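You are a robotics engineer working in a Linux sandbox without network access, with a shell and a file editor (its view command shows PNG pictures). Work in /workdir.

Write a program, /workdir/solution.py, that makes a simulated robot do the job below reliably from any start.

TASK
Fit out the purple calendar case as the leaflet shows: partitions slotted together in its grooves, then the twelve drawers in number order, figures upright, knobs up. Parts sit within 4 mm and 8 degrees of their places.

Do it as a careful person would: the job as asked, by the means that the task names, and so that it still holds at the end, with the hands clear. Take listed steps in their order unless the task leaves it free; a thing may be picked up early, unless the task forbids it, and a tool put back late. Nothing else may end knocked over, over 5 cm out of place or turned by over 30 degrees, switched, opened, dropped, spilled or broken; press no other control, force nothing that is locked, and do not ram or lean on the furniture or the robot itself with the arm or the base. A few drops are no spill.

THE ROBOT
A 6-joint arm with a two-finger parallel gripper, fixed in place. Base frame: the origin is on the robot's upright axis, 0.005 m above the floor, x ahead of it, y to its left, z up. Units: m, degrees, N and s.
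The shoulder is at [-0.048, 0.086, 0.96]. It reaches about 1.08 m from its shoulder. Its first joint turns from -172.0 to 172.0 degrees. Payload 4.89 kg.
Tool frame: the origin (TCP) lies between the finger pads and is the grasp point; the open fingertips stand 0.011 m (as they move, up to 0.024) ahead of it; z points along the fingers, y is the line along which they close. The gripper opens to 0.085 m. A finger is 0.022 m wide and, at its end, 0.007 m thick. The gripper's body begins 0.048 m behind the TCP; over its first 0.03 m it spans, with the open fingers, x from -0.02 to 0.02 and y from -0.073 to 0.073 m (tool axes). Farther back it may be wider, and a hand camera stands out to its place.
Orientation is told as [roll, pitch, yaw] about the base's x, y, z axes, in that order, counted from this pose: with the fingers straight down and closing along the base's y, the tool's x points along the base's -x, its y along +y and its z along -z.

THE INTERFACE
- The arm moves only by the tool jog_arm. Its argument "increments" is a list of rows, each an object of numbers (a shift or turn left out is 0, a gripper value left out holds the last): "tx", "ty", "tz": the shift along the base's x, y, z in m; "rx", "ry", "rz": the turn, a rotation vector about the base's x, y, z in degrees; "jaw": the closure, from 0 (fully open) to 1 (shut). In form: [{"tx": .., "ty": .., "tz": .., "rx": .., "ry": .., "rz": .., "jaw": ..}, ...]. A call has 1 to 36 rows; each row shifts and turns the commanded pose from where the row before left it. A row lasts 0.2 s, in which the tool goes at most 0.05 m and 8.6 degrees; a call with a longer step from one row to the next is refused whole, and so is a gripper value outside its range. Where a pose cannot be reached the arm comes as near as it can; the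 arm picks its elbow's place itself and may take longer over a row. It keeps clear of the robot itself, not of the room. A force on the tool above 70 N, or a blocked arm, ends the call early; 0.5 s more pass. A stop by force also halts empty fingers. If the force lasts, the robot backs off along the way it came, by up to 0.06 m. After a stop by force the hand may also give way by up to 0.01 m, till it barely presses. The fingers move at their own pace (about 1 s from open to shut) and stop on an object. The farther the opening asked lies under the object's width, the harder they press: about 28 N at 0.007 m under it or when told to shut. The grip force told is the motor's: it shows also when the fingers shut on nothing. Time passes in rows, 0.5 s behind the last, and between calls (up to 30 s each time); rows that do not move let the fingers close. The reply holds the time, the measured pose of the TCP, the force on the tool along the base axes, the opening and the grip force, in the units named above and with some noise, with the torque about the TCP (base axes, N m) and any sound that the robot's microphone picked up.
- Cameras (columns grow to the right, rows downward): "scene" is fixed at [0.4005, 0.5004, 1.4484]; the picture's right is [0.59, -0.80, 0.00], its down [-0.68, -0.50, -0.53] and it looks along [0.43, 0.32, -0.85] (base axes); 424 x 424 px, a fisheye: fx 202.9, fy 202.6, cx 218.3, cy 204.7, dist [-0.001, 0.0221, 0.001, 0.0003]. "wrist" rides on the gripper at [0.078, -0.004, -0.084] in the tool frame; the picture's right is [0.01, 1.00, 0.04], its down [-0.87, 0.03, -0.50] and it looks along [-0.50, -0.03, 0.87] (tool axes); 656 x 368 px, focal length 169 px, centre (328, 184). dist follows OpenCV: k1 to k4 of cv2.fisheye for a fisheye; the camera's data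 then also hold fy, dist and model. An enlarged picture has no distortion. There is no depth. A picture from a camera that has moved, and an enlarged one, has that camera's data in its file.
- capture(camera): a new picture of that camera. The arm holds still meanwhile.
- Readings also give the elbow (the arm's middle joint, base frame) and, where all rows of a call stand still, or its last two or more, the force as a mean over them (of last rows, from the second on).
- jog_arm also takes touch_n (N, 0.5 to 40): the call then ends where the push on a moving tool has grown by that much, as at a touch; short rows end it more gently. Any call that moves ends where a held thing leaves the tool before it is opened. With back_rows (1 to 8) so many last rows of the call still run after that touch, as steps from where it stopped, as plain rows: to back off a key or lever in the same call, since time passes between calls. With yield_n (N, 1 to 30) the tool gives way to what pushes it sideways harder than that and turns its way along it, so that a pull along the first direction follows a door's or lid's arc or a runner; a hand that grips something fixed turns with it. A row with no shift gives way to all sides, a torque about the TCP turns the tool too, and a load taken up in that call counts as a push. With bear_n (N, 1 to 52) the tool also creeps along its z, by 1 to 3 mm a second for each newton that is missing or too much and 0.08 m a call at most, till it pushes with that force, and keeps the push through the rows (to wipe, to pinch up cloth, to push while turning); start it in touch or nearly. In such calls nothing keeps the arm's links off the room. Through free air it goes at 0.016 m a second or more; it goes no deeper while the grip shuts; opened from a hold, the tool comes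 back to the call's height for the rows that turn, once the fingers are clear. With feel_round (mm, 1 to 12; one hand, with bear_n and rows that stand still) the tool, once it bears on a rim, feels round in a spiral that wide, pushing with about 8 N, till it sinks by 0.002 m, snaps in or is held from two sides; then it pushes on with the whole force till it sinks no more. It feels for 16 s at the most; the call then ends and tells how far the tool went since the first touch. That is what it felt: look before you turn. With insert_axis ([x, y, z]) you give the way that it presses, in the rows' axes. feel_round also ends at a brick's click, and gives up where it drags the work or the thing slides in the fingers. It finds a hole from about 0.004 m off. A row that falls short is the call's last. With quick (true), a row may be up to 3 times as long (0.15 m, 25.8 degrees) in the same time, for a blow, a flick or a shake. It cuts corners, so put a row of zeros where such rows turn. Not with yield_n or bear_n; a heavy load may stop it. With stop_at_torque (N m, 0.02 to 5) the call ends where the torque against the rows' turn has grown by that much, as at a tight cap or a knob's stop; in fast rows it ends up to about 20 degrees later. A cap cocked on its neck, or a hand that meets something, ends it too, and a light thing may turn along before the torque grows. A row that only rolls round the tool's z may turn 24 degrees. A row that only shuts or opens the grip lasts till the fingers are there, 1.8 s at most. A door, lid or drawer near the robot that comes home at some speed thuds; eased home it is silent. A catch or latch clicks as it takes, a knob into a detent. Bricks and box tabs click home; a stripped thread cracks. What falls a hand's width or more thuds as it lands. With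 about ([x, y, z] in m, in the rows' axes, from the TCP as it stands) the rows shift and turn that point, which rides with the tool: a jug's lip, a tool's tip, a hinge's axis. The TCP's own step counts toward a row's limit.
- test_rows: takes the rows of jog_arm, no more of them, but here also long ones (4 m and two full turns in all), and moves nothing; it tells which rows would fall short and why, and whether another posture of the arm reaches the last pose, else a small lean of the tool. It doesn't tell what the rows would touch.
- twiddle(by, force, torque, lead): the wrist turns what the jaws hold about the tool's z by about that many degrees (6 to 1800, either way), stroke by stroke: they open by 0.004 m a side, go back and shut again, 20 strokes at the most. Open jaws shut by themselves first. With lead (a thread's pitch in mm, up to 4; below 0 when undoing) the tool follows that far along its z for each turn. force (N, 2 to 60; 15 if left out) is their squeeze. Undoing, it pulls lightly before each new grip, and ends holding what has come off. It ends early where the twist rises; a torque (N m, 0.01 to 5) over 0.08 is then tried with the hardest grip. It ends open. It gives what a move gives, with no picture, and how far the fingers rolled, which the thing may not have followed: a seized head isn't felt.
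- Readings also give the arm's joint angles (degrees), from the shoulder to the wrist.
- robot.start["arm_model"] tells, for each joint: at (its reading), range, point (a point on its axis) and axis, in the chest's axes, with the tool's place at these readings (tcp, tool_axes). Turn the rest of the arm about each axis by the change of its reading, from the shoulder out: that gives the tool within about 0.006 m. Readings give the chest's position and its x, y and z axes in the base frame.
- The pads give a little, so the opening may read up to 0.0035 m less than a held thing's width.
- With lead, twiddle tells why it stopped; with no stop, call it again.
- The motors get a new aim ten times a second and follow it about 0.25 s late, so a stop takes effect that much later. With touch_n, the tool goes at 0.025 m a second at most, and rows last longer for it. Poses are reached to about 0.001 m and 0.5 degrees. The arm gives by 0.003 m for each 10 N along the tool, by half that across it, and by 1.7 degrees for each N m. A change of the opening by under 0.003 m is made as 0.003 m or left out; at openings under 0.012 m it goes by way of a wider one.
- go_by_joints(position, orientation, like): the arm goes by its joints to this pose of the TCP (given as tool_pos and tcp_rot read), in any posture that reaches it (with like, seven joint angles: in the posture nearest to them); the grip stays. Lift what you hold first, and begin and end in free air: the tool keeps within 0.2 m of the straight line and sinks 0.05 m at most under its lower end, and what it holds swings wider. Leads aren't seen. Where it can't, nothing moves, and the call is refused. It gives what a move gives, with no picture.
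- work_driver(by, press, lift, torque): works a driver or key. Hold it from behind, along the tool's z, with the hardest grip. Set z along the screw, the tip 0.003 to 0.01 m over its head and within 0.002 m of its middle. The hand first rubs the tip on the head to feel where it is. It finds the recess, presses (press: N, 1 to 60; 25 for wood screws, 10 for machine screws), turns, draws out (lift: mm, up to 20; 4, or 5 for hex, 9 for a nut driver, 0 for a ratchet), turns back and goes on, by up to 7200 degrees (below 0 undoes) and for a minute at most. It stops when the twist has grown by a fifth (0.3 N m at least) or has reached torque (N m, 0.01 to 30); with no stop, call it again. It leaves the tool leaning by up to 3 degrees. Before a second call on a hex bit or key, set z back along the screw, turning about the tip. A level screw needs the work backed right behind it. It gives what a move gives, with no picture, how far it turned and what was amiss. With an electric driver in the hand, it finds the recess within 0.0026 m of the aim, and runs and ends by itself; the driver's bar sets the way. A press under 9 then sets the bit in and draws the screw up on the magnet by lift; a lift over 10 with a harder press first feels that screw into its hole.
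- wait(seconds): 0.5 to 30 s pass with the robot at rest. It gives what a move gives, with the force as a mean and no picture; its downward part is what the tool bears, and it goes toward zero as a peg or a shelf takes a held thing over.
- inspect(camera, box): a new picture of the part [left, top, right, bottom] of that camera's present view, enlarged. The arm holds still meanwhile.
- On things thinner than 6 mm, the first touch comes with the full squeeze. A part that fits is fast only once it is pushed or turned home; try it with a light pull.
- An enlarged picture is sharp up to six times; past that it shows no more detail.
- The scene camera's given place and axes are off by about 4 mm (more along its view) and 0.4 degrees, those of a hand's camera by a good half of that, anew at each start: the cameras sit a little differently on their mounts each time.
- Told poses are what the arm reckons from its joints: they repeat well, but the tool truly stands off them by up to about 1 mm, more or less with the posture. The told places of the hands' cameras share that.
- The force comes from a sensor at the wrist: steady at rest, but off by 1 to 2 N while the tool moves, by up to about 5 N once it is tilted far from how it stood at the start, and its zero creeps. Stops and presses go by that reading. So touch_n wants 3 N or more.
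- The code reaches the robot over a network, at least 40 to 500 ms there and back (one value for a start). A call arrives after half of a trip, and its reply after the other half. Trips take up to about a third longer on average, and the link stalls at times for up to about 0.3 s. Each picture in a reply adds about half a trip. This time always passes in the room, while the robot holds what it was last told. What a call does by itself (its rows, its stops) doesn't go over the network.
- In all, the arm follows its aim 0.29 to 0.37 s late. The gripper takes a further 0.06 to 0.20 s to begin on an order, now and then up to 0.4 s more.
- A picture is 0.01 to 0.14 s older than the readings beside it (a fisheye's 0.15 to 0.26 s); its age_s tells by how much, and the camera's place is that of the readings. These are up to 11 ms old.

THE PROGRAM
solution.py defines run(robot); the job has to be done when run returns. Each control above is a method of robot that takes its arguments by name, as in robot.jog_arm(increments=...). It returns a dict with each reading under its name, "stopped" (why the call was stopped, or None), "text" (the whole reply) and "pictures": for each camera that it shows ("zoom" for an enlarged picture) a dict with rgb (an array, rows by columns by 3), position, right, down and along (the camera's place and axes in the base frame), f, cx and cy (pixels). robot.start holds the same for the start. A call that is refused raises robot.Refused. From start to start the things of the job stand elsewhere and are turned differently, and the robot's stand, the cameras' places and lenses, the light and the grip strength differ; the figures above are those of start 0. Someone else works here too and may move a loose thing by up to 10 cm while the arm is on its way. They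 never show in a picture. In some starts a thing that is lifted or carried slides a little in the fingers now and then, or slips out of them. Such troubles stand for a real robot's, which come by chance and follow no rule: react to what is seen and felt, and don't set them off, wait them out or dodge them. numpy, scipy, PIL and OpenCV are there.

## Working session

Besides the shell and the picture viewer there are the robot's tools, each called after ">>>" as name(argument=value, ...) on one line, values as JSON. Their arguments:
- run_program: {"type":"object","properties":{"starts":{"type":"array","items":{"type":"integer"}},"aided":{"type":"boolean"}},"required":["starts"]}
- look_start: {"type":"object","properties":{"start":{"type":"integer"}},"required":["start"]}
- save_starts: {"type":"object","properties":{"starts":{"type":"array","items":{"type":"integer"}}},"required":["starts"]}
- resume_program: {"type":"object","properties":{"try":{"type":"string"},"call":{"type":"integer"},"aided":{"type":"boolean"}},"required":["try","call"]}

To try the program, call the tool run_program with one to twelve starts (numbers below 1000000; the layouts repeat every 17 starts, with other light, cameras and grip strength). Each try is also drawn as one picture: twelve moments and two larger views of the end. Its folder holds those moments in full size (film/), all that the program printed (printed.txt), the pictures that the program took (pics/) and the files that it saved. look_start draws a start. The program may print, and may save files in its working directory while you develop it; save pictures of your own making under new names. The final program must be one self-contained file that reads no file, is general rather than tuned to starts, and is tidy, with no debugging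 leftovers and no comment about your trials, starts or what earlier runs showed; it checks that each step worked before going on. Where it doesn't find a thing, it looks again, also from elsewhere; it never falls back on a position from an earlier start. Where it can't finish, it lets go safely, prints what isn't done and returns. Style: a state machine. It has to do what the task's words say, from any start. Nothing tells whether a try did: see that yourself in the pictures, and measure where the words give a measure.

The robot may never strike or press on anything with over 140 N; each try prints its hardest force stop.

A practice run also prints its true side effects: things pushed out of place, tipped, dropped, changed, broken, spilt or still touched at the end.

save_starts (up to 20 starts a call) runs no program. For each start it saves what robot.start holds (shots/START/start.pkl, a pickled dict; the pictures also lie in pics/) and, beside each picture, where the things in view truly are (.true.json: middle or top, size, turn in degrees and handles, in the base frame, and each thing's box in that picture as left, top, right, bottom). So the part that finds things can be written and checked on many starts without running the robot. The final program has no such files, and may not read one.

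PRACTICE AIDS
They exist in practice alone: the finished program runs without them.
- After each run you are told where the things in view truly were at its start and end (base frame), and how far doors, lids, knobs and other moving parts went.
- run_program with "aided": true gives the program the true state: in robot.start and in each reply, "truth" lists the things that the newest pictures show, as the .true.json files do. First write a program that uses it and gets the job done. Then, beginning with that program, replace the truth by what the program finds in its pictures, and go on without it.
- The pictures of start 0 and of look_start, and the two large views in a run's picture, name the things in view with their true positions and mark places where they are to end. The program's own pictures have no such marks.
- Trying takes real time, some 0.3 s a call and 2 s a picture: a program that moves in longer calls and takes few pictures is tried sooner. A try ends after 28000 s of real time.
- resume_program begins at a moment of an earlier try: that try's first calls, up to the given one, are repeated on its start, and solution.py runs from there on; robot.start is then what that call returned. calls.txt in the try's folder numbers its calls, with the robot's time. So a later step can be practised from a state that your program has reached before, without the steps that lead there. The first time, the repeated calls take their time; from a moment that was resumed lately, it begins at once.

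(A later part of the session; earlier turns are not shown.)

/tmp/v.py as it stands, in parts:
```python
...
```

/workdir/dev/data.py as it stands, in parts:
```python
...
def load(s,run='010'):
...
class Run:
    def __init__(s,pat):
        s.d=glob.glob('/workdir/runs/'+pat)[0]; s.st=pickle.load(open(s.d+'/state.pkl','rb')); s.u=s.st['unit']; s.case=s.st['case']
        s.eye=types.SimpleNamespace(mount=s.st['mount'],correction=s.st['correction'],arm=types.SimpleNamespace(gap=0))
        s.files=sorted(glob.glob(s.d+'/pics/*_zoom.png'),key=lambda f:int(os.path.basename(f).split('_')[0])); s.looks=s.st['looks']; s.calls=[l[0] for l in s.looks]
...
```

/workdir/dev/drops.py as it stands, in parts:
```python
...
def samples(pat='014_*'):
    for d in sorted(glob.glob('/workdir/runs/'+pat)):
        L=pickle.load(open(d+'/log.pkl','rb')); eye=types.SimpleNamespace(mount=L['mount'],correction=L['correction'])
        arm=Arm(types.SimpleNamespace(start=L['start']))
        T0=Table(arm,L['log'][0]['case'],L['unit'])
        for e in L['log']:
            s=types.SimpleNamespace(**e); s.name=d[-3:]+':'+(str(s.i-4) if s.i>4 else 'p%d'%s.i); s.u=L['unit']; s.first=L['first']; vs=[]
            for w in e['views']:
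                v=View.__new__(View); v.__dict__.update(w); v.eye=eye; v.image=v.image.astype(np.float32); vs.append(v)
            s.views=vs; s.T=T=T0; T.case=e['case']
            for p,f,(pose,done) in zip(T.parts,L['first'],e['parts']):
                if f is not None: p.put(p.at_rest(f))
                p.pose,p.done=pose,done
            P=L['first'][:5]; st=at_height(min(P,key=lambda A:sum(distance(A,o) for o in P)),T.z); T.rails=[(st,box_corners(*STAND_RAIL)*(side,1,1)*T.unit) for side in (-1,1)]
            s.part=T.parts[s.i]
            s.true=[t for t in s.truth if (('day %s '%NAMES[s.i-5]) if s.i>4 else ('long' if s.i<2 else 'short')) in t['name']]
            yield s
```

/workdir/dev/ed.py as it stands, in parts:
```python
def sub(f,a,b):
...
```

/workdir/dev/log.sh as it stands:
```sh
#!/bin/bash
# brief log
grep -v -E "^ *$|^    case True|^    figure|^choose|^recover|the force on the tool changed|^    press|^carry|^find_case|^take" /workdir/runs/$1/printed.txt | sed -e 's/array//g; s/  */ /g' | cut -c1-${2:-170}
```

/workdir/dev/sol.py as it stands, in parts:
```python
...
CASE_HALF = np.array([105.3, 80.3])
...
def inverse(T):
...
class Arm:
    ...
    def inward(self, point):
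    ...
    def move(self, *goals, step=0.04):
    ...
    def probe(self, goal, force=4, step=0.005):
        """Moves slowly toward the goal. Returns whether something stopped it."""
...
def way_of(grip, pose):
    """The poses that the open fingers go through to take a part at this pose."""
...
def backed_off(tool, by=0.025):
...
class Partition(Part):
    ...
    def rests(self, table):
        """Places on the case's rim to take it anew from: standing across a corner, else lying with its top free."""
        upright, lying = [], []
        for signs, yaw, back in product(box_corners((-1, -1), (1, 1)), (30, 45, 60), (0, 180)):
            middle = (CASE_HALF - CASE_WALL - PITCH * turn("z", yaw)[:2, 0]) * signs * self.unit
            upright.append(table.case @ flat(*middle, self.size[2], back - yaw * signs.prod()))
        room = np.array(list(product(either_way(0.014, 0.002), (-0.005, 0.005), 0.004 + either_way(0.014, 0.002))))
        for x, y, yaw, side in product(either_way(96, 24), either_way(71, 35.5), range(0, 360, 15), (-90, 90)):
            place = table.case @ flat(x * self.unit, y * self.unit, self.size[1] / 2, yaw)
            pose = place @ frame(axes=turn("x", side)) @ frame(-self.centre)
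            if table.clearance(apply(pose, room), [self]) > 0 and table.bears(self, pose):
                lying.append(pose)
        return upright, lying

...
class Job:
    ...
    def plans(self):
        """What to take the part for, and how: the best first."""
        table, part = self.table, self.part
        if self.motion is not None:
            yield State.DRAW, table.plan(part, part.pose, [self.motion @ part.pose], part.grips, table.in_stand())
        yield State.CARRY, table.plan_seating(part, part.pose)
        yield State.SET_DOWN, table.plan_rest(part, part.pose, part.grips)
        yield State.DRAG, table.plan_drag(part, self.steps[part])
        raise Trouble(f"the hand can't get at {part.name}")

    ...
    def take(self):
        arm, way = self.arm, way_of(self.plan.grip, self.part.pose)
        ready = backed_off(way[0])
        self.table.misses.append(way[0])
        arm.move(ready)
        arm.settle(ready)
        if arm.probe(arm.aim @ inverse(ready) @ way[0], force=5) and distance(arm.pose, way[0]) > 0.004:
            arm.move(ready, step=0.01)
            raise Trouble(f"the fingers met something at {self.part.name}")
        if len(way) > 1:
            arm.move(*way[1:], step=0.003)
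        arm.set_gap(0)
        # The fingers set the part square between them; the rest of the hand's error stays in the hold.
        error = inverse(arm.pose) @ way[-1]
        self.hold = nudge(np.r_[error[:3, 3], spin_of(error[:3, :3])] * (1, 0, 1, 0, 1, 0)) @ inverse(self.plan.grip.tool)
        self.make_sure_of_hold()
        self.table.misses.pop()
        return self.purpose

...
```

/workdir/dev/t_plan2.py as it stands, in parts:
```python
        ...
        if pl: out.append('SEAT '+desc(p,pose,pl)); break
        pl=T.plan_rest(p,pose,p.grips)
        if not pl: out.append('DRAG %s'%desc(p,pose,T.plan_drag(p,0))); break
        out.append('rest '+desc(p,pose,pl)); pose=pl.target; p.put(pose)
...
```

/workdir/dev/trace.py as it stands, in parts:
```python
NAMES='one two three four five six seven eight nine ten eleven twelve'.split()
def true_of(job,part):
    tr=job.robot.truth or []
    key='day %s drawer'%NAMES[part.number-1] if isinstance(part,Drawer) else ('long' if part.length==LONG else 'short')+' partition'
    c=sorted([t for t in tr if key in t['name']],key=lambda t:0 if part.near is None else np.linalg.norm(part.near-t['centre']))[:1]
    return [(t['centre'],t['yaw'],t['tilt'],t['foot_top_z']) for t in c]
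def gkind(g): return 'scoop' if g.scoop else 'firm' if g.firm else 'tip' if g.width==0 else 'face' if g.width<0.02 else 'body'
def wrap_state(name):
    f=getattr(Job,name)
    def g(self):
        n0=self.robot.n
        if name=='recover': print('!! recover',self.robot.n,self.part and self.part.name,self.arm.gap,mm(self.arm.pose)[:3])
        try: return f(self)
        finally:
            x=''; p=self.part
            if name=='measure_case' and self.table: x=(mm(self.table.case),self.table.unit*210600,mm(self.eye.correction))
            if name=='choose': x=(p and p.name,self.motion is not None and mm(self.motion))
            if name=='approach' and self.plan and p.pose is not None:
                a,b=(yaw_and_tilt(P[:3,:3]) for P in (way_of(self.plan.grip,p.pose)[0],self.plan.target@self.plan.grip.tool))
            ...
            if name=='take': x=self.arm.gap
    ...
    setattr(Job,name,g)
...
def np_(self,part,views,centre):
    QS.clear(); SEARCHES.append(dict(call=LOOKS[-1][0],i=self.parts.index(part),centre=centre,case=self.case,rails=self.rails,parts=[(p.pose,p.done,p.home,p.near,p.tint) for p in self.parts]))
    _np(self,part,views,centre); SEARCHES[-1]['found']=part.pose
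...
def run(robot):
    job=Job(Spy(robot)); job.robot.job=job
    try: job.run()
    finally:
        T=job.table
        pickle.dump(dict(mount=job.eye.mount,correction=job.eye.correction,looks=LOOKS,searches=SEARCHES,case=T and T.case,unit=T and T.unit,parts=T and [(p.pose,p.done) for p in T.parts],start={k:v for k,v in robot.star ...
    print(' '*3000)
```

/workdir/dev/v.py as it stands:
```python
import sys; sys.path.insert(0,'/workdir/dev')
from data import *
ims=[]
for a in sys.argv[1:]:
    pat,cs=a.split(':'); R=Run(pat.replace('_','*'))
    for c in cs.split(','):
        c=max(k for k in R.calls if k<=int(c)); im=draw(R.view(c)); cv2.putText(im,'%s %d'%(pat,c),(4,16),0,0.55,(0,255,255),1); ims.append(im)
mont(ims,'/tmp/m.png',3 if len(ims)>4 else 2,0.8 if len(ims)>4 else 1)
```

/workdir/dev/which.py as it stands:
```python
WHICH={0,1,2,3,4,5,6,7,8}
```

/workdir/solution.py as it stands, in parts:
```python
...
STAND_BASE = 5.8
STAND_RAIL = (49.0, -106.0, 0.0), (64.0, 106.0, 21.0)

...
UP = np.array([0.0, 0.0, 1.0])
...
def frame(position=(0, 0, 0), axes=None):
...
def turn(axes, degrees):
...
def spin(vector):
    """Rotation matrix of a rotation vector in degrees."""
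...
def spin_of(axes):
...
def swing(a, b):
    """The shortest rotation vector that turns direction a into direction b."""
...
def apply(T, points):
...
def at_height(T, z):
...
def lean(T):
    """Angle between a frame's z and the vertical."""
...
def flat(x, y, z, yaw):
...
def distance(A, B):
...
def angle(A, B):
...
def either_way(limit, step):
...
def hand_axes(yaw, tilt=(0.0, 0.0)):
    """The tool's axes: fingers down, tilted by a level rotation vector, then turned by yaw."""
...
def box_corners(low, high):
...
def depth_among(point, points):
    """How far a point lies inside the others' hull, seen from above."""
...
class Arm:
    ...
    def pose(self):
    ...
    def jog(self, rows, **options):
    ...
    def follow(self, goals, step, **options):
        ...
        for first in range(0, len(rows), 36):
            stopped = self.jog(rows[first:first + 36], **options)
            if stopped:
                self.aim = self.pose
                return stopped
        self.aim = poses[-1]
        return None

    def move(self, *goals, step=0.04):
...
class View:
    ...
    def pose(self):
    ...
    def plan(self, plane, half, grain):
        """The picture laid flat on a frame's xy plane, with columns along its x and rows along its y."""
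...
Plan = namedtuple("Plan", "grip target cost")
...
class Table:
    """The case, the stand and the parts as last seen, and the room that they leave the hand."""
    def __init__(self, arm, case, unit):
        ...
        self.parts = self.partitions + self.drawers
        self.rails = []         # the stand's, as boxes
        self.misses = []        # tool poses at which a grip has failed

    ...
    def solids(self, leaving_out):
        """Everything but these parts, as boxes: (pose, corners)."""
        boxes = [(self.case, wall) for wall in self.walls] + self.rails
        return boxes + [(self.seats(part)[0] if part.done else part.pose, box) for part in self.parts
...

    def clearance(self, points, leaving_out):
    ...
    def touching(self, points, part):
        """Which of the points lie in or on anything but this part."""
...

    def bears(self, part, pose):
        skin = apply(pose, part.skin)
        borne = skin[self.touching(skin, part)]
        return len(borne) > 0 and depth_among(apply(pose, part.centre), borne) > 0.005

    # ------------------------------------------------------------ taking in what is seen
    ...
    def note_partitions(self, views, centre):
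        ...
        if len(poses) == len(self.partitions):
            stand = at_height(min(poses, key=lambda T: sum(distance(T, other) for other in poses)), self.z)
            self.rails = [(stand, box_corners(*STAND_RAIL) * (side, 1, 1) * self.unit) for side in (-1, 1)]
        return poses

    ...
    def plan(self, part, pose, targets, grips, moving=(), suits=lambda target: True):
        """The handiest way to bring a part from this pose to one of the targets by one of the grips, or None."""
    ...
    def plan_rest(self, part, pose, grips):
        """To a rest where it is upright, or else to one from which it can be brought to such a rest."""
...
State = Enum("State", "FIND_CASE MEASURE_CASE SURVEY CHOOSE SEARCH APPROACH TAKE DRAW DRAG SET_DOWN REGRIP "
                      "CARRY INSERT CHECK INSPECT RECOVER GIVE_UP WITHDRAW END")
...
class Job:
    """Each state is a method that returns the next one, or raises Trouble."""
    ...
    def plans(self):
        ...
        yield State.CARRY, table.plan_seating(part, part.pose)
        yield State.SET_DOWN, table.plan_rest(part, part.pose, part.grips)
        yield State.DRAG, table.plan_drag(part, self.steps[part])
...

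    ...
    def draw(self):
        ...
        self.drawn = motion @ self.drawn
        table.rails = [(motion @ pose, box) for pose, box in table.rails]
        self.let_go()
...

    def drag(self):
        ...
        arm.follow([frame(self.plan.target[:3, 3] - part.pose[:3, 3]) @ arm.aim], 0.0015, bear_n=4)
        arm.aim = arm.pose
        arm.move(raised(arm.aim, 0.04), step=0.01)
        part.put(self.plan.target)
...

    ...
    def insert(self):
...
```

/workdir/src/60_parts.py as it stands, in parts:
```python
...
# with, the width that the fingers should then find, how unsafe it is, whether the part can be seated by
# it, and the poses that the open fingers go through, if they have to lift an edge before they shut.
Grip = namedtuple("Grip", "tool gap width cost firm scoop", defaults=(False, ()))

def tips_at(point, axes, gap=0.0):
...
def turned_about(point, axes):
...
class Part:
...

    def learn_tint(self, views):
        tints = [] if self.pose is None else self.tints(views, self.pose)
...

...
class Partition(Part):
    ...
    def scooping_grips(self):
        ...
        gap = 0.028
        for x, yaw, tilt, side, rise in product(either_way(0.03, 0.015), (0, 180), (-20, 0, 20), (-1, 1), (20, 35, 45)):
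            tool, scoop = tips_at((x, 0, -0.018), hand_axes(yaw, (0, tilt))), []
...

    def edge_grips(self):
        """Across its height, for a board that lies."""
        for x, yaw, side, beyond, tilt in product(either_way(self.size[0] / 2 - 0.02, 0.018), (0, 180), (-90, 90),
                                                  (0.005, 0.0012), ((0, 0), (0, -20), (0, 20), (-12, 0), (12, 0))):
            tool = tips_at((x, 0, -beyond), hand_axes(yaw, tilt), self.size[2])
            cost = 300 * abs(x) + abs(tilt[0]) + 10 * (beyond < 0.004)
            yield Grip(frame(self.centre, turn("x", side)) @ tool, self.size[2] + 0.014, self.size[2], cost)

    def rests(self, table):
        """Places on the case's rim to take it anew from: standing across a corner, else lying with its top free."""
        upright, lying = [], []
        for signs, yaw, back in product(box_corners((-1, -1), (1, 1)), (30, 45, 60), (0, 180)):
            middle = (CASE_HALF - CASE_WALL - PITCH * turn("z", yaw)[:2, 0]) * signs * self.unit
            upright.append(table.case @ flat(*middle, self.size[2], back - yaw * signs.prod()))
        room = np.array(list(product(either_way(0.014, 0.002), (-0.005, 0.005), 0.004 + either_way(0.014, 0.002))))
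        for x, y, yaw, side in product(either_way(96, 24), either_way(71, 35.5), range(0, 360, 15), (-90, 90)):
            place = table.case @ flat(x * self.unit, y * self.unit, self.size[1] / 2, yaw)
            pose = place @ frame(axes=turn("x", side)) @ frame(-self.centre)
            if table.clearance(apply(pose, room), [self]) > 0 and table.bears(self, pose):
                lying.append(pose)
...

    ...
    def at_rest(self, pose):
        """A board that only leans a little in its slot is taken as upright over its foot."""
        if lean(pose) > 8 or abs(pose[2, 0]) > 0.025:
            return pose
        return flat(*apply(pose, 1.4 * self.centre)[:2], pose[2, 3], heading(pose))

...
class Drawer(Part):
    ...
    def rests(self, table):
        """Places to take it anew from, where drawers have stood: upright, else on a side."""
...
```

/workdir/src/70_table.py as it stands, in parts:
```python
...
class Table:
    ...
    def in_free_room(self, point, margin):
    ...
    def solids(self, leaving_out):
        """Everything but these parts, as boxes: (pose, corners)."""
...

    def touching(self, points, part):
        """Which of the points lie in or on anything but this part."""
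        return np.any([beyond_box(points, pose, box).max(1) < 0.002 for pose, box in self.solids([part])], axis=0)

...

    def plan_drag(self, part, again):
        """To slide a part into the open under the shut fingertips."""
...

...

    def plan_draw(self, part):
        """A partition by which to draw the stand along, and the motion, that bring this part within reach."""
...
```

View /tmp/m.png

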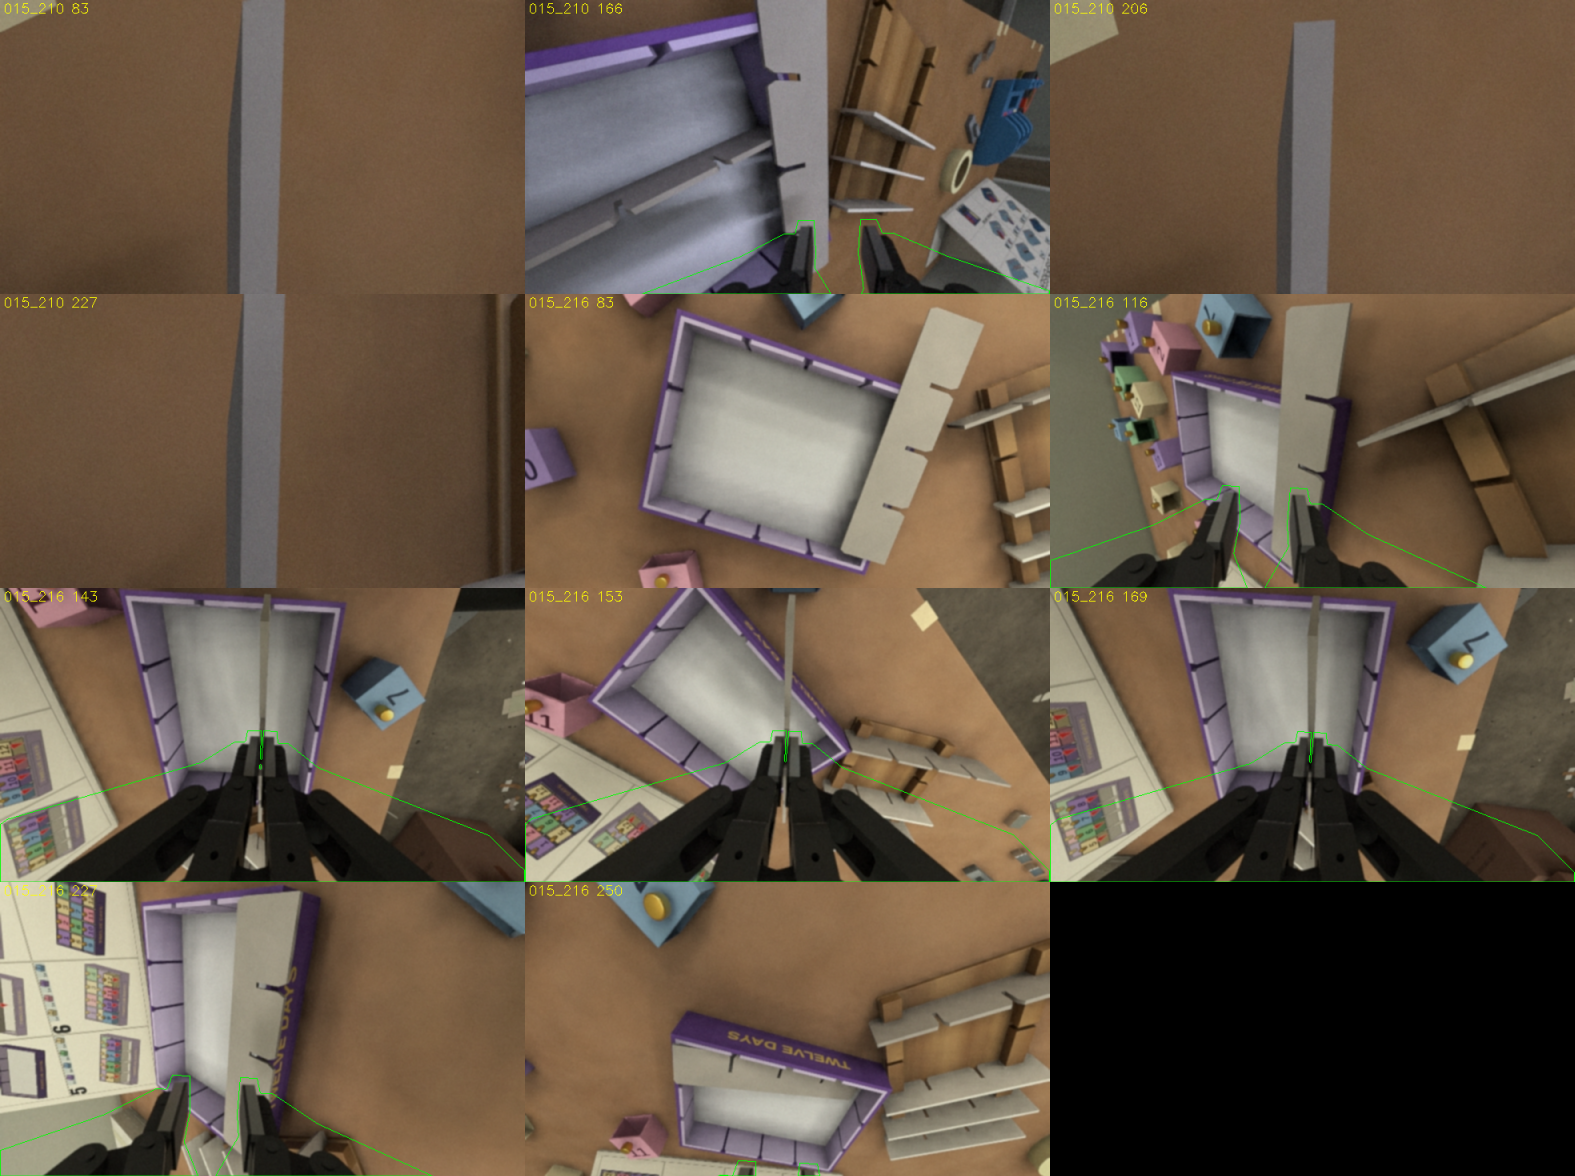

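```bash
cd /workdir && python3 dev/v.py 015_216:127,134,137,139,160,163,165,179,187; dev/log.sh 015_start214 | grep -v -E "refit|recover|^check" | tail -n +18 | cut -c1-130 | head -70
```

```text
CARRY: dropped
 note_part [(0.75, [623.0, 452.0, 777.0])]
search 149 162 ('!!', (([622.64, 452.45, 776.86]), 39), [([0.623, 0.452, 0.777], -159.0, 39, [0.749, 0.805])])
approach 162 165 SET_DOWN scoop c28 yaw21/-2 tilt7/0 lean39->0
set_down 171 176 [-1.16 1.12 -0.22 0.1 -0.03 0.08]
regrip 176 181 [-0.9 0. 0. 0. 0. 0. ]
insert 185 192 [ 0.51 -0.44 39.17 0.1 -0.1 0.45]
INSERT: a long partition caught on an edge
set_down 192 197 [ 0.31 0.77 0.83 0. 0.1 -0.22]
regrip 197 202 [0.5 0. 0. 0. 0. 0. ]
insert 206 215 [-0.66 -0.25 0.09 0. 0. -0.35]
approach 223 226 CARRY firm c2 yaw70/28 tilt0/0 lean0->0
!! DROP a short partition 1 10
CARRY: dropped
 note_part [(0.93, [661.0, 399.0, 751.0])]
search 239 252 ('!!', (([660.63, 398.91, 750.63]), 89), [([0.661, 0.399, 0.75], -152.0, 90, [0.749, 0.752])])
approach 252 255 DRAG tip c2 yaw-60/-60 tilt0/0 lean89->89
drag 255 260 
 note_part [(1.01, [624.0, 398.0, 751.0])]
search 260 273 ('!!', (([623.91, 397.95, 750.64]), 88), [([0.624, 0.398, 0.75], -152.0, 90, [0.749, 0.752])])
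approach 273 276 DRAG tip c0 yaw0/-0 tilt0/0 lean88->88
drag 276 281 
 note_part [(1.0, [592.0, 384.0, 751.0])]
search 281 294 ('!!', (([592.32, 384.07, 750.65]), 89), [([0.593, 0.384, 0.75], -152.0, 90, [0.749, 0.752])])
approach 294 297 DRAG tip c0 yaw0/0 tilt0/0 lean89->89
drag 297 302 
 note_part [(1.02, [557.0, 394.0, 751.0])]
search 302 315 ('!!', (([557.45, 394.07, 750.75]), 89), [([0.558, 0.394, 0.75], -152.0, 90, [0.749, 0.752])])
approach 315 318 SET_DOWN body c11 yaw28/-62 tilt1/0 lean89->90
TAKE: a short partition isn't between the fingers
 note_part [(1.0, [567.0, 379.0, 751.0])]
search 326 339 ('!!', (([567.17, 378.55, 750.69]), 89), [([0.567, 0.378, 0.75], -152.0, 90, [0.749, 0.752])])
approach 339 342 SET_DOWN body c28 yaw28/-62 tilt1/0 lean89->90
TAKE: a short partition isn't between the fingers
 note_part [(1.0, [566.0, 381.0, 751.0])]
search 351 364 ('!!', (([566.48, 380.51, 750.75]), 89), [([0.567, 0.38, 0.75], -149.0, 90, [0.749, 0.752])])
approach 364 367 DRAG tip c0 yaw-0/-0 tilt0/0 lean89->89
drag 367 372 
 note_part [(1.02, [528.0, 383.0, 751.0])]
search 372 385 ('!!', (([528.24, 383.47, 750.94]), 89), [([0.528, 0.383, 0.75], -149.0, 90, [0.749, 0.752])])
approach 385 388 SET_DOWN body c11 yaw31/-62 tilt1/0 lean89->90
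TAKE: a short partition isn't between the fingers
 note_part [(1.03, [537.0, 372.0, 751.0])]
search 395 408 ('!!', (([536.68, 371.71, 750.8 ]), 89), [([0.537, 0.371, 0.75], -148.0, 90, [0.749, 0.752])])
approach 408 411 SET_DOWN body c11 yaw32/-62 tilt1/0 lean89->90
 [call 418 stopped in row 1: the held thing left the tool; the commande [1.0, -1.4, -1.0] [0.18, 0.15, -0.01] 0.0 ]
TAKE: a short partition isn't between the fingers
 note_part [(1.02, [546.0, 359.0, 751.0])]
search 420 433 ('!!', (([545.5 , 358.78, 750.82]), 89), [([0.546, 0.359, 0.75], -149.0, 90, [0.749, 0.752])])
approach 433 436 SET_DOWN body c17 yaw31/-62 tilt1/0 lean89->90
TAKE: a short partition isn't between the fingers
 note_part [(0.98, [555.0, 345.0, 751.0])]
search 445 458 ('!!', (([554.99, 345.28, 750.96]), 89), [([0.555, 0.345, 0.75], -148.0, 90, [0.749, 0.752])])
approach 458 461 SET_DOWN body c17 yaw32/-62 tilt1/0 lean89->90
TAKE: a short partition isn't between the fingers
 note_part [(1.0, [559.0, 341.0, 751.0])]
search 468 481 ('!!', (([559.45, 340.92, 750.84]), 89), [([0.56, 0.341, 0.75], -145.0, 90, [0.749, 0.752])])
approach 481 484 SET_DOWN body c17 yaw35/-60 tilt1/0 lean89->90
TAKE: a short partition isn't between the fingers
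 note_part [(1.0, [565.0, 336.0, 751.0])]
search 493 506 ('!!', (([564.6 , 336.04, 750.75]), 89), [([0.565, 0.336, 0.75], -144.0, 90, [0.749, 0.752])])
approach 506 509 SET_DOWN body c22 yaw36/-59 tilt1/0 lean89->90
TAKE: a short partition isn't between the fingers
 note_part [(0.97, [572.0, 328.0, 751.0])]
search 518 531 ('!!', (([572.22, 328.4 , 751.01]), 89), [([0.572, 0.328, 0.75], -139.0, 90, [0.749, 0.752])])
approach 531 534 SET_DOWN body c22 yaw41/-57 tilt1/0 lean89->90
TAKE: a short partition isn't between the fingers
 note_part [(0.98, [579.0, 323.0, 751.0])]
search 543 556 ('!!', (([578.93, 323.46, 750.94]), 89), [([0.579, 0.323, 0.75], -133.0, 90, [0.749, 0.752])])
approach 556 559 SET_DOWN body c22 yaw47/-56 tilt1/0 lean89->90
```

View /tmp/m.png

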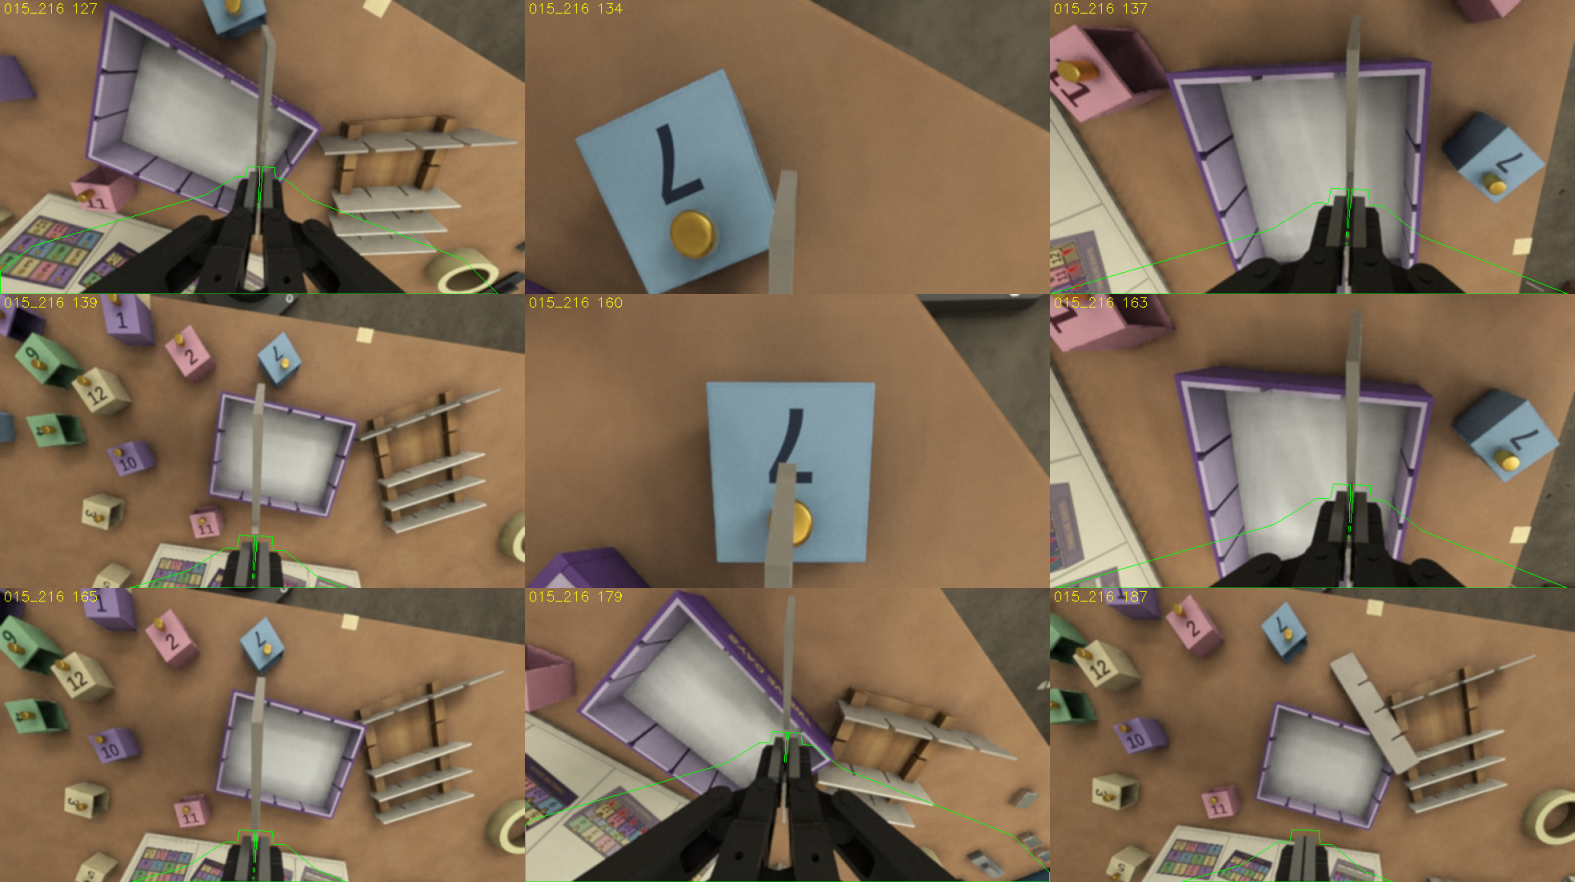

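```bash
cd /workdir && python3 - <<'EOF'
import sys,re; sys.path.insert(0,'dev')
from ed import sub
sub('H','STAND_RAIL = (49.0, -106.0, 0.0), (64.0, 106.0, 21.0)','STAND = [((-64, -106, 0), (64, 106, STAND_BASE)), ((-64, -106, 0), (-49, 106, 21)), ((49, -106, 0), (64, 106, 21))]')
sub('T','''            stand = at_height(min(poses, key=lambda T: sum(distance(T, other) for other in poses)), self.z)
            self.rails = [(stand, box_corners(*STAND_RAIL) * (side, 1, 1) * self.unit) for side in (-1, 1)]
''','''            middle = min(poses, key=lambda T: sum(distance(T, other) for other in poses))
            self.stand = [(at_height(middle, self.z), box_corners(*box) * self.unit) for box in STAND]
''')
sub('T',"self.rails = []         # the stand's, as boxes","self.stand = []         # its base and rails, as boxes")
sub('T','+ self.rails','+ self.stand')
sub('J','table.rails = [(motion @ pose, box) for pose, box in table.rails]','table.stand = [(motion @ pose, box) for pose, box in table.stand]')
# edge pinch: go on to the support
sub('P','''# it, and the poses that the open fingers go through, if they have to lift an edge before they shut.
Grip = namedtuple("Grip", "tool gap width cost firm scoop", defaults=(False, ()))''','''# it, the poses that the open fingers go through if they have to lift an edge before they shut, and how
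# much farther they go to feel for what the part lies on.
Grip = namedtuple("Grip", "tool gap width cost firm scoop feel", defaults=(False, (), 0.0))''')
s=open('src/60_parts.py').read()
a=s.index('    def edge_grips(self):'); b=s.index('    def rests(self, table):')
s=s[:a]+'''    def edge_grips(self):
        """Across its height, for a board that lies."""
        for x, yaw, side, tilt in product(either_way(self.size[0] / 2 - 0.02, 0.012), (0, 180), (-90, 90), (-20, 0, 20)):
            tips = x, 0, 0.011 * np.sin(np.radians(abs(tilt))) - 0.001
            tool = frame(self.centre, turn("x", side)) @ tips_at(tips, hand_axes(yaw, (0, tilt)), self.size[2])
            yield Grip(tool, self.size[2] + 0.011, self.size[2], 300 * abs(x) + abs(tilt), feel=0.0045)

    def lies_well(self, table, pose):
        """Whether it lies with room under its top edge, and is borne at its foot even if it shifts a little."""
        room = np.array(list(product(either_way(0.014, 0.002), (-0.005, 0.005), 0.004 + either_way(0.014, 0.002))))
        footing = box_corners((-0.015, 0, 0.005 - self.size[2]), (0.015, 0, 0.003 - self.size[2] / 2))
        return table.clearance(apply(pose, room), [self]) > 0 and all(
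            table.bears(self, pose @ frame(shift), footing) for shift in ((-0.008, 0, 0), (0.008, 0, 0), (0, 0, -0.008)))

    def grips_at(self, table, pose):
        can_scoop = lean(pose) < 75 or self.lies_well(table, pose)
        return [grip for grip in self.grips if can_scoop or not grip.scoop]

'''+s[b:]
open('src/60_parts.py','w').write(s)
sub('P','''        room = np.array(list(product(either_way(0.014, 0.002), (-0.005, 0.005), 0.004 + either_way(0.014, 0.002))))
        for x, y''','''        for x, y''')
sub('P','''            if table.clearance(apply(pose, room), [self]) > 0 and table.bears(self, pose):''','''            if all(self.lies_well(table, pose @ frame((0, 0, error))) for error in (-0.002, 0.002)):''')
sub('P','''    def learn_tint(self''','''    def grips_at(self, table, pose):
        return self.grips

    def learn_tint(self''')
sub('J','table.plan_rest(part, part.pose, part.grips)','table.plan_rest(part, part.pose, part.grips_at(table, part.pose))')
sub('T','''    def bears(self, part, pose):
        skin = apply(pose, part.skin)
        borne = skin[self.touching(skin, part)]
        return len(borne) > 0 and depth_among(apply(pose, part.centre), borne) > 0.005
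''','''    def bears(self, part, pose, points):
        """Whether these points of a part lie between the places where it rests on something."""
        skin = apply(pose, part.skin)
        borne = skin[self.touching(skin, part)]
        return len(borne) > 0 and all(depth_among(point, borne) > 0 for point in apply(pose, points))
''')
sub('P','''        """A board that only leans a little in its slot is taken as upright over its foot."""
        if lean(pose) > 8 or abs(pose[2, 0]) > 0.025:
            return pose
''','''        """A board that only leans a little in its slot is taken as upright over its foot; one nearly flat, as flat."""
        if abs(pose[2, 1]) > 0.998 and abs(pose[2, 0]) < 0.02:
            return turned_about(apply(pose, self.centre), spin(swing(pose[:3, 1], UP * pose[2, 1]))) @ pose
        if lean(pose) > 8 or abs(pose[2, 0]) > 0.025:
            return pose
''')
# resync
sub('A','''            stopped = self.jog(rows[first:first + 36], **options)
            if stopped:
                self.aim = self.pose
                return stopped
        self.aim = poses[-1]
        return None
''','''            stopped = self.jog(rows[first:first + 36], **options)
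            if stopped:
                break
        arrived = distance(self.pose, poses[-1]) < 0.0035 and angle(self.pose, poses[-1]) < 2
        self.aim = poses[-1] if arrived and not stopped else self.pose
        return stopped
''')
sub('J','''        arm.aim = arm.pose
''','')
s=open('dev/trace.py').read()
s=s.replace("rails=self.rails","stand=self.stand")
s=s.replace('''        n0=self.robot.n
''','''        n0=self.robot.n; SNAPS[n0,name]=snap(self); self.robot.state=name
''')
s=s.replace("def wrap_state(name):",'''SNAPS={}
def snap(j):
    T=j.table
    if T is None: return None
    return dict(aim=j.arm.aim,case=T.case,z=T.z,stand=T.stand,misses=list(T.misses),parts=[(p.pose,p.done,p.home,p.near,p.tint) for p in T.parts],i=j.part and T.parts.index(j.part),purpose=j.purpose and j.purpose.name,plan=j.plan and (tuple(j.plan.grip),j.plan.target,j.plan.cost),hold=j.hold,motion=j.motion,drawn=j.drawn,failed=j.failed and j.failed.name)
def restore(j,s,st):
    j.table=T=Table(j.arm,s['case'],st['unit']); T.z,T.stand,T.misses=s['z'],s['stand'],s['misses']; j.arm.aim=s['aim']
    for p,v in zip(T.parts,s['parts']): p.pose,p.done,p.home,p.near,p.tint=v
    j.part=None if s['i'] is None else T.parts[s['i']]; j.purpose=s['purpose'] and State[s['purpose']]; j.failed=s['failed'] and State[s['failed']]
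    j.plan=s['plan'] and Plan(Grip(*s['plan'][0]),*s['plan'][1:]); j.hold,j.motion,j.drawn=s['hold'],s['motion'],s['drawn']
    j.eye.mount=st['mount']; j.eye.mounts=[st['mount']]*9; j.eye.correction=st['correction']
RESUME=None
def wrap_state(name):''')
s=s.replace('''    job=Job(Spy(robot)); job.robot.job=job
''','''    spy=Spy(robot); start=robot.start
    if RESUME:
        name,s,st=RESUME; now=robot.capture(camera='wrist'); start=spy.start={**st['start'],**robot.wait(seconds=0.5),'pictures':now['pictures']}
    job=Job(spy); spy.job=job
    if RESUME: restore(job,s,st); job.find_case=lambda:State[name.upper()]
''')
s=s.replace("searches=SEARCHES,","searches=SEARCHES,snaps=SNAPS,calls=spy.calls,").replace("for k,v in robot.start.items()","for k,v in start.items()")
open('dev/trace.py','w').write(s)
EOF
cat > dev/spy.py <<'EOF'
import pickle,time
np.set_printoptions(suppress=True,linewidth=200,precision=2)
def mm(T): return np.r_[T[:3,3]*1000,spin_of(T[:3,:3])]
WATCH=()
class Spy:
    def __init__(s,robot): s.r=robot; s.start=robot.start; s.Refused=robot.Refused; s.truth=robot.start.get('truth'); s.n=0; s.calls={}; s.state=None
    def __getattr__(s,name):
        def f(**k):
            r=getattr(s.r,name)(**k); s.n+=1
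            if r.get('truth'): s.truth=r['truth']
            if name=='jog_arm': s.calls[s.n]=(s.job.arm.aim,k,r['text'])
            if r['stopped']: print('   [call',s.n,r['stopped'][:60],r.get('contact_force'),r.get('moment'),r.get('finger_gap'),']')
            if 'sound' in r['text'] or 'heard' in r['text']: print('   [',s.n,[l for l in r['text'].split('\n') if 'sound' in l or 'heard' in l],']')
            if name=='jog_arm' and s.state in WATCH:
                c=s.r.capture(camera='wrist'); s.truth=c.get('truth'); s.n+=1
                print('      W',s.n-1,s.state,np.array(r['tool_pos'])*1000,r['tcp_rot'],r['contact_force'],r['finger_gap'],true_of(s.job,s.job.part,np.array(r['tool_pos'])),[t['centre'][:2] for t in s.truth if 'case' in t['name']])
            return r
        return f
EOF
python3 - <<'EOF'
s=open('/workdir/dev/trace.py').read()
s=s.replace("def true_of(job,part):\n","def true_of(job,part,near=None):\n    near=part.near if near is None else near\n").replace("0 if part.near is None else np.linalg.norm(part.near-t","0 if near is None else np.linalg.norm(near-t")
open('/workdir/dev/trace.py','w').write(s)
EOF
cat > dev/mkresume.py <<'EOF'
# usage: mkresume.py RUNPAT CALL STATE [extra dev files]  -> solution.py for resume_program
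import sys,glob,pickle,base64,os
d=glob.glob('/workdir/runs/'+sys.argv[1].replace('_','*'))[0]; st=pickle.load(open(d+'/state.pkl','rb')); s=st['snaps'][int(sys.argv[2]),sys.argv[3]]
blob=base64.b64encode(pickle.dumps((sys.argv[3],s,{k:st[k] for k in ('mount','correction','unit','start')}))).decode()
open('/tmp/resume.py','w').write('import base64\nRESUME=pickle.loads(base64.b64decode(%r))\n'%blob)
os.system('python3 /workdir/build.py dev/spy.py dev/trace.py /tmp/resume.py '+' '.join(sys.argv[4:])); print(os.path.basename(d))
EOF
printf 'WHICH={0,1,2}\nWATCH=("take","set_down","regrip")\n' > dev/which.py; sed -i 's/T.rails=\[(st,box_corners(\*STAND_RAIL)\*(side,1,1)\*T.unit) for side in (-1,1)\]/T.stand=[(st,box_corners(*b)*T.unit) for b in STAND]/' dev/drops.py; sed -i 's/T.plan_rest(p,pose,p.grips)/T.plan_rest(p,pose,p.grips_at(T,pose))/' dev/t_plan2.py
python3 build.py dev/spy.py dev/trace.py dev/which.py dev/drop.py && (timeout 550 python3 dev/t_plan2.py '014_start21[2]' > /tmp/a.txt 2>&1 & timeout 550 python3 dev/t_plan2.py '014_start21[49]' > /tmp/b.txt 2>&1; wait); cat /tmp/a.txt /tmp/b.txt
```

```text
212:p1 lean 90 z 48 case 1 None | rest body c1 yaw25/-51 tilt0/0 ->lean90 d24 | rest scoop c69 yaw-51/-21 tilt45/0 ->lean0 d85 | SEAT firm c0 yaw-21/9 tilt0/0 ->lean0 d76 14.5s
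212:p2 lean 121 z 12 case 0 None | DRAG face c0 yaw-0/-0 tilt0/0 ->lean121 d40 4.5s
212:p3 lean 0 z 40 case 0 None | SEAT firm c3 yaw51/-81 tilt0/0 ->lean0 d168 0.0s
212:p4 lean 93 z 18 case 0 None | rest body c8 yaw34/99 tilt8/0 ->lean90 d209 | rest scoop c64 yaw-81/-21 tilt45/0 ->lean0 d74 | SEAT firm c2 yaw-21/-81 tilt0/0 ->lean0 d66 8.5s
214:p2 lean 119 z 12 case 0 None | DRAG face c0 yaw-0/-0 tilt0/0 ->lean119 d40 5.0s
214:p3 lean 10 z 21 case 0 None | rest firm c8 yaw16/-2 tilt10/0 ->lean0 d77 | SEAT firm c0 yaw-2/28 tilt0/0 ->lean0 d93 4.5s
214:p4 lean 90 z 2 case 0 None | DRAG face c0 yaw-0/-0 tilt0/0 ->lean90 d40 4.4s
219:p2 lean 0 z 39 case 0 None | SEAT firm c1 yaw66/3 tilt0/0 ->lean0 d168 0.0s
219:p3 lean 90 z 47 case 1 None | rest body c0 yaw31/3 tilt0/0 ->lean90 d48 | rest scoop c62 yaw3/-27 tilt45/0 ->lean0 d70 | SEAT firm c0 yaw-27/3 tilt0/0 ->lean0 d91 8.5s
219:p4 lean 90 z 49 case 1 None | DRAG face c0 yaw0/0 tilt0/0 ->lean90 d40 8.6s
```

```bash
cd /workdir && python3 - <<'EOF'
import sys,re; sys.path.insert(0,'dev')
from ed import sub
sub('P','''        for x, y, yaw, side in product(either_way(96, 24), either_way(71, 35.5), range(0, 360, 15), (-90, 90)):
            place = table.case @ flat(x * self.unit, y * self.unit, self.size[1] / 2, yaw)
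''','''        outermost = CASE_HALF * self.unit - self.size[2] / 2 + 0.013
        for x, y, yaw, side in product(either_way(1, 0.25), either_way(1, 0.5), range(0, 360, 15), (-90, 90)):
            place = table.case @ flat(*outermost * (x, y), self.size[1] / 2, yaw)
''')
sub('J','''        if len(way) > 1:
            arm.move(*way[1:], step=0.003)
''','''        if grip.feel:
            arm.probe(backed_off(arm.aim, -grip.feel), step=0.001)
        if grip.scoop:
            arm.move(*way[1:], step=0.003)
''')
sub('J','''        arm, way = self.arm, way_of(self.plan.grip, self.part.pose)
''','''        arm, grip = self.arm, self.plan.grip
        way = way_of(grip, self.part.pose)
''')
sub('J','''(1, 0, 1, 0, 1, 0)) @ inverse(self.plan.grip.tool)''','''(1, 0, 1, 0, 1, 0)) @ inverse(grip.tool)''')
s=open('src/70_table.py').read()
a=s.index('    def plan_drag(self'); b=s.index('    def plan_draw(self')
s=s[:a]+'''    def plan_drag(self, part):
        """To slide a part into the open under the shut fingertips."""
        skin = apply(part.pose, part.skin)
        middle = skin[np.abs(part.skin[:, 0]) < 0.025]

        def merit(shift):
            blocked = np.mean([self.touching(skin + share * shift, part, -0.001) for share in np.linspace(0.1, 1, 10)])
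            return (min(self.clearance(middle + shift, [part]), 0.05) - 2 * blocked
                    + 0.3 * shift @ self.arm.inward(part.near) + self.in_free_room(part.near + shift, 0.02))

        rising = part.normals @ part.pose[2, :3]
        top = skin[rising == rising.max()].mean(0) + 0.004 * UP
        grips = [Grip(inverse(part.pose) @ tips_at(top, hand_axes(yaw, (0, tilt))), 0.0, 0.0, 0.0)
                 for yaw, tilt in product(range(0, 360, 20), (0, -15, -30, -45))]
        shifts = sorted((0.04 * turn("z", yaw)[0] for yaw in range(0, 360, 15)), key=merit, reverse=True)
        return next(filter(None, (self.plan(part, part.pose, [frame(shift) @ part.pose], grips) for shift in shifts)), None)

'''+s[b:]
open('src/70_table.py','w').write(s)
sub('T','''    def touching(self, points, part):''','''    def touching(self, points, part, within=0.002):''')
sub('T','''.max(1) < 0.002 for pose, box in self.solids([part])]''','''.max(1) < within for pose, box in self.solids([part])]''')
sub('J','table.plan_drag(part, self.steps[part])','table.plan_drag(part)')
EOF
sed -i 's/T.plan_drag(p,0)/T.plan_drag(p)/' dev/t_plan2.py
python3 build.py dev/spy.py dev/trace.py dev/which.py dev/drop.py && (timeout 550 python3 dev/t_plan2.py '014_start21[2]' > /tmp/a.txt 2>&1 & timeout 550 python3 dev/t_plan2.py '014_start21[49]' > /tmp/b.txt 2>&1; wait); cat /tmp/a.txt /tmp/b.txt | grep -E "DRAG|219:p4|Error|line"
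```

```text
212:p2 lean 121 z 12 case 0 None | DRAG face c0 yaw-0/-0 tilt0/0 ->lean121 d40 4.8s
214:p2 lean 119 z 12 case 0 None | DRAG face c0 yaw-0/-0 tilt0/0 ->lean119 d40 5.4s
214:p4 lean 90 z 2 case 0 None | DRAG face c0 yaw-0/-0 tilt0/0 ->lean90 d40 5.0s
219:p4 lean 90 z 49 case 1 None | rest body c0 yaw32/3 tilt0/0 ->lean90 d166 | rest scoop c62 yaw3/33 tilt45/0 ->lean0 d57 | SEAT firm c0 yaw33/3 tilt0/0 ->lean0 d58 9.7s
```

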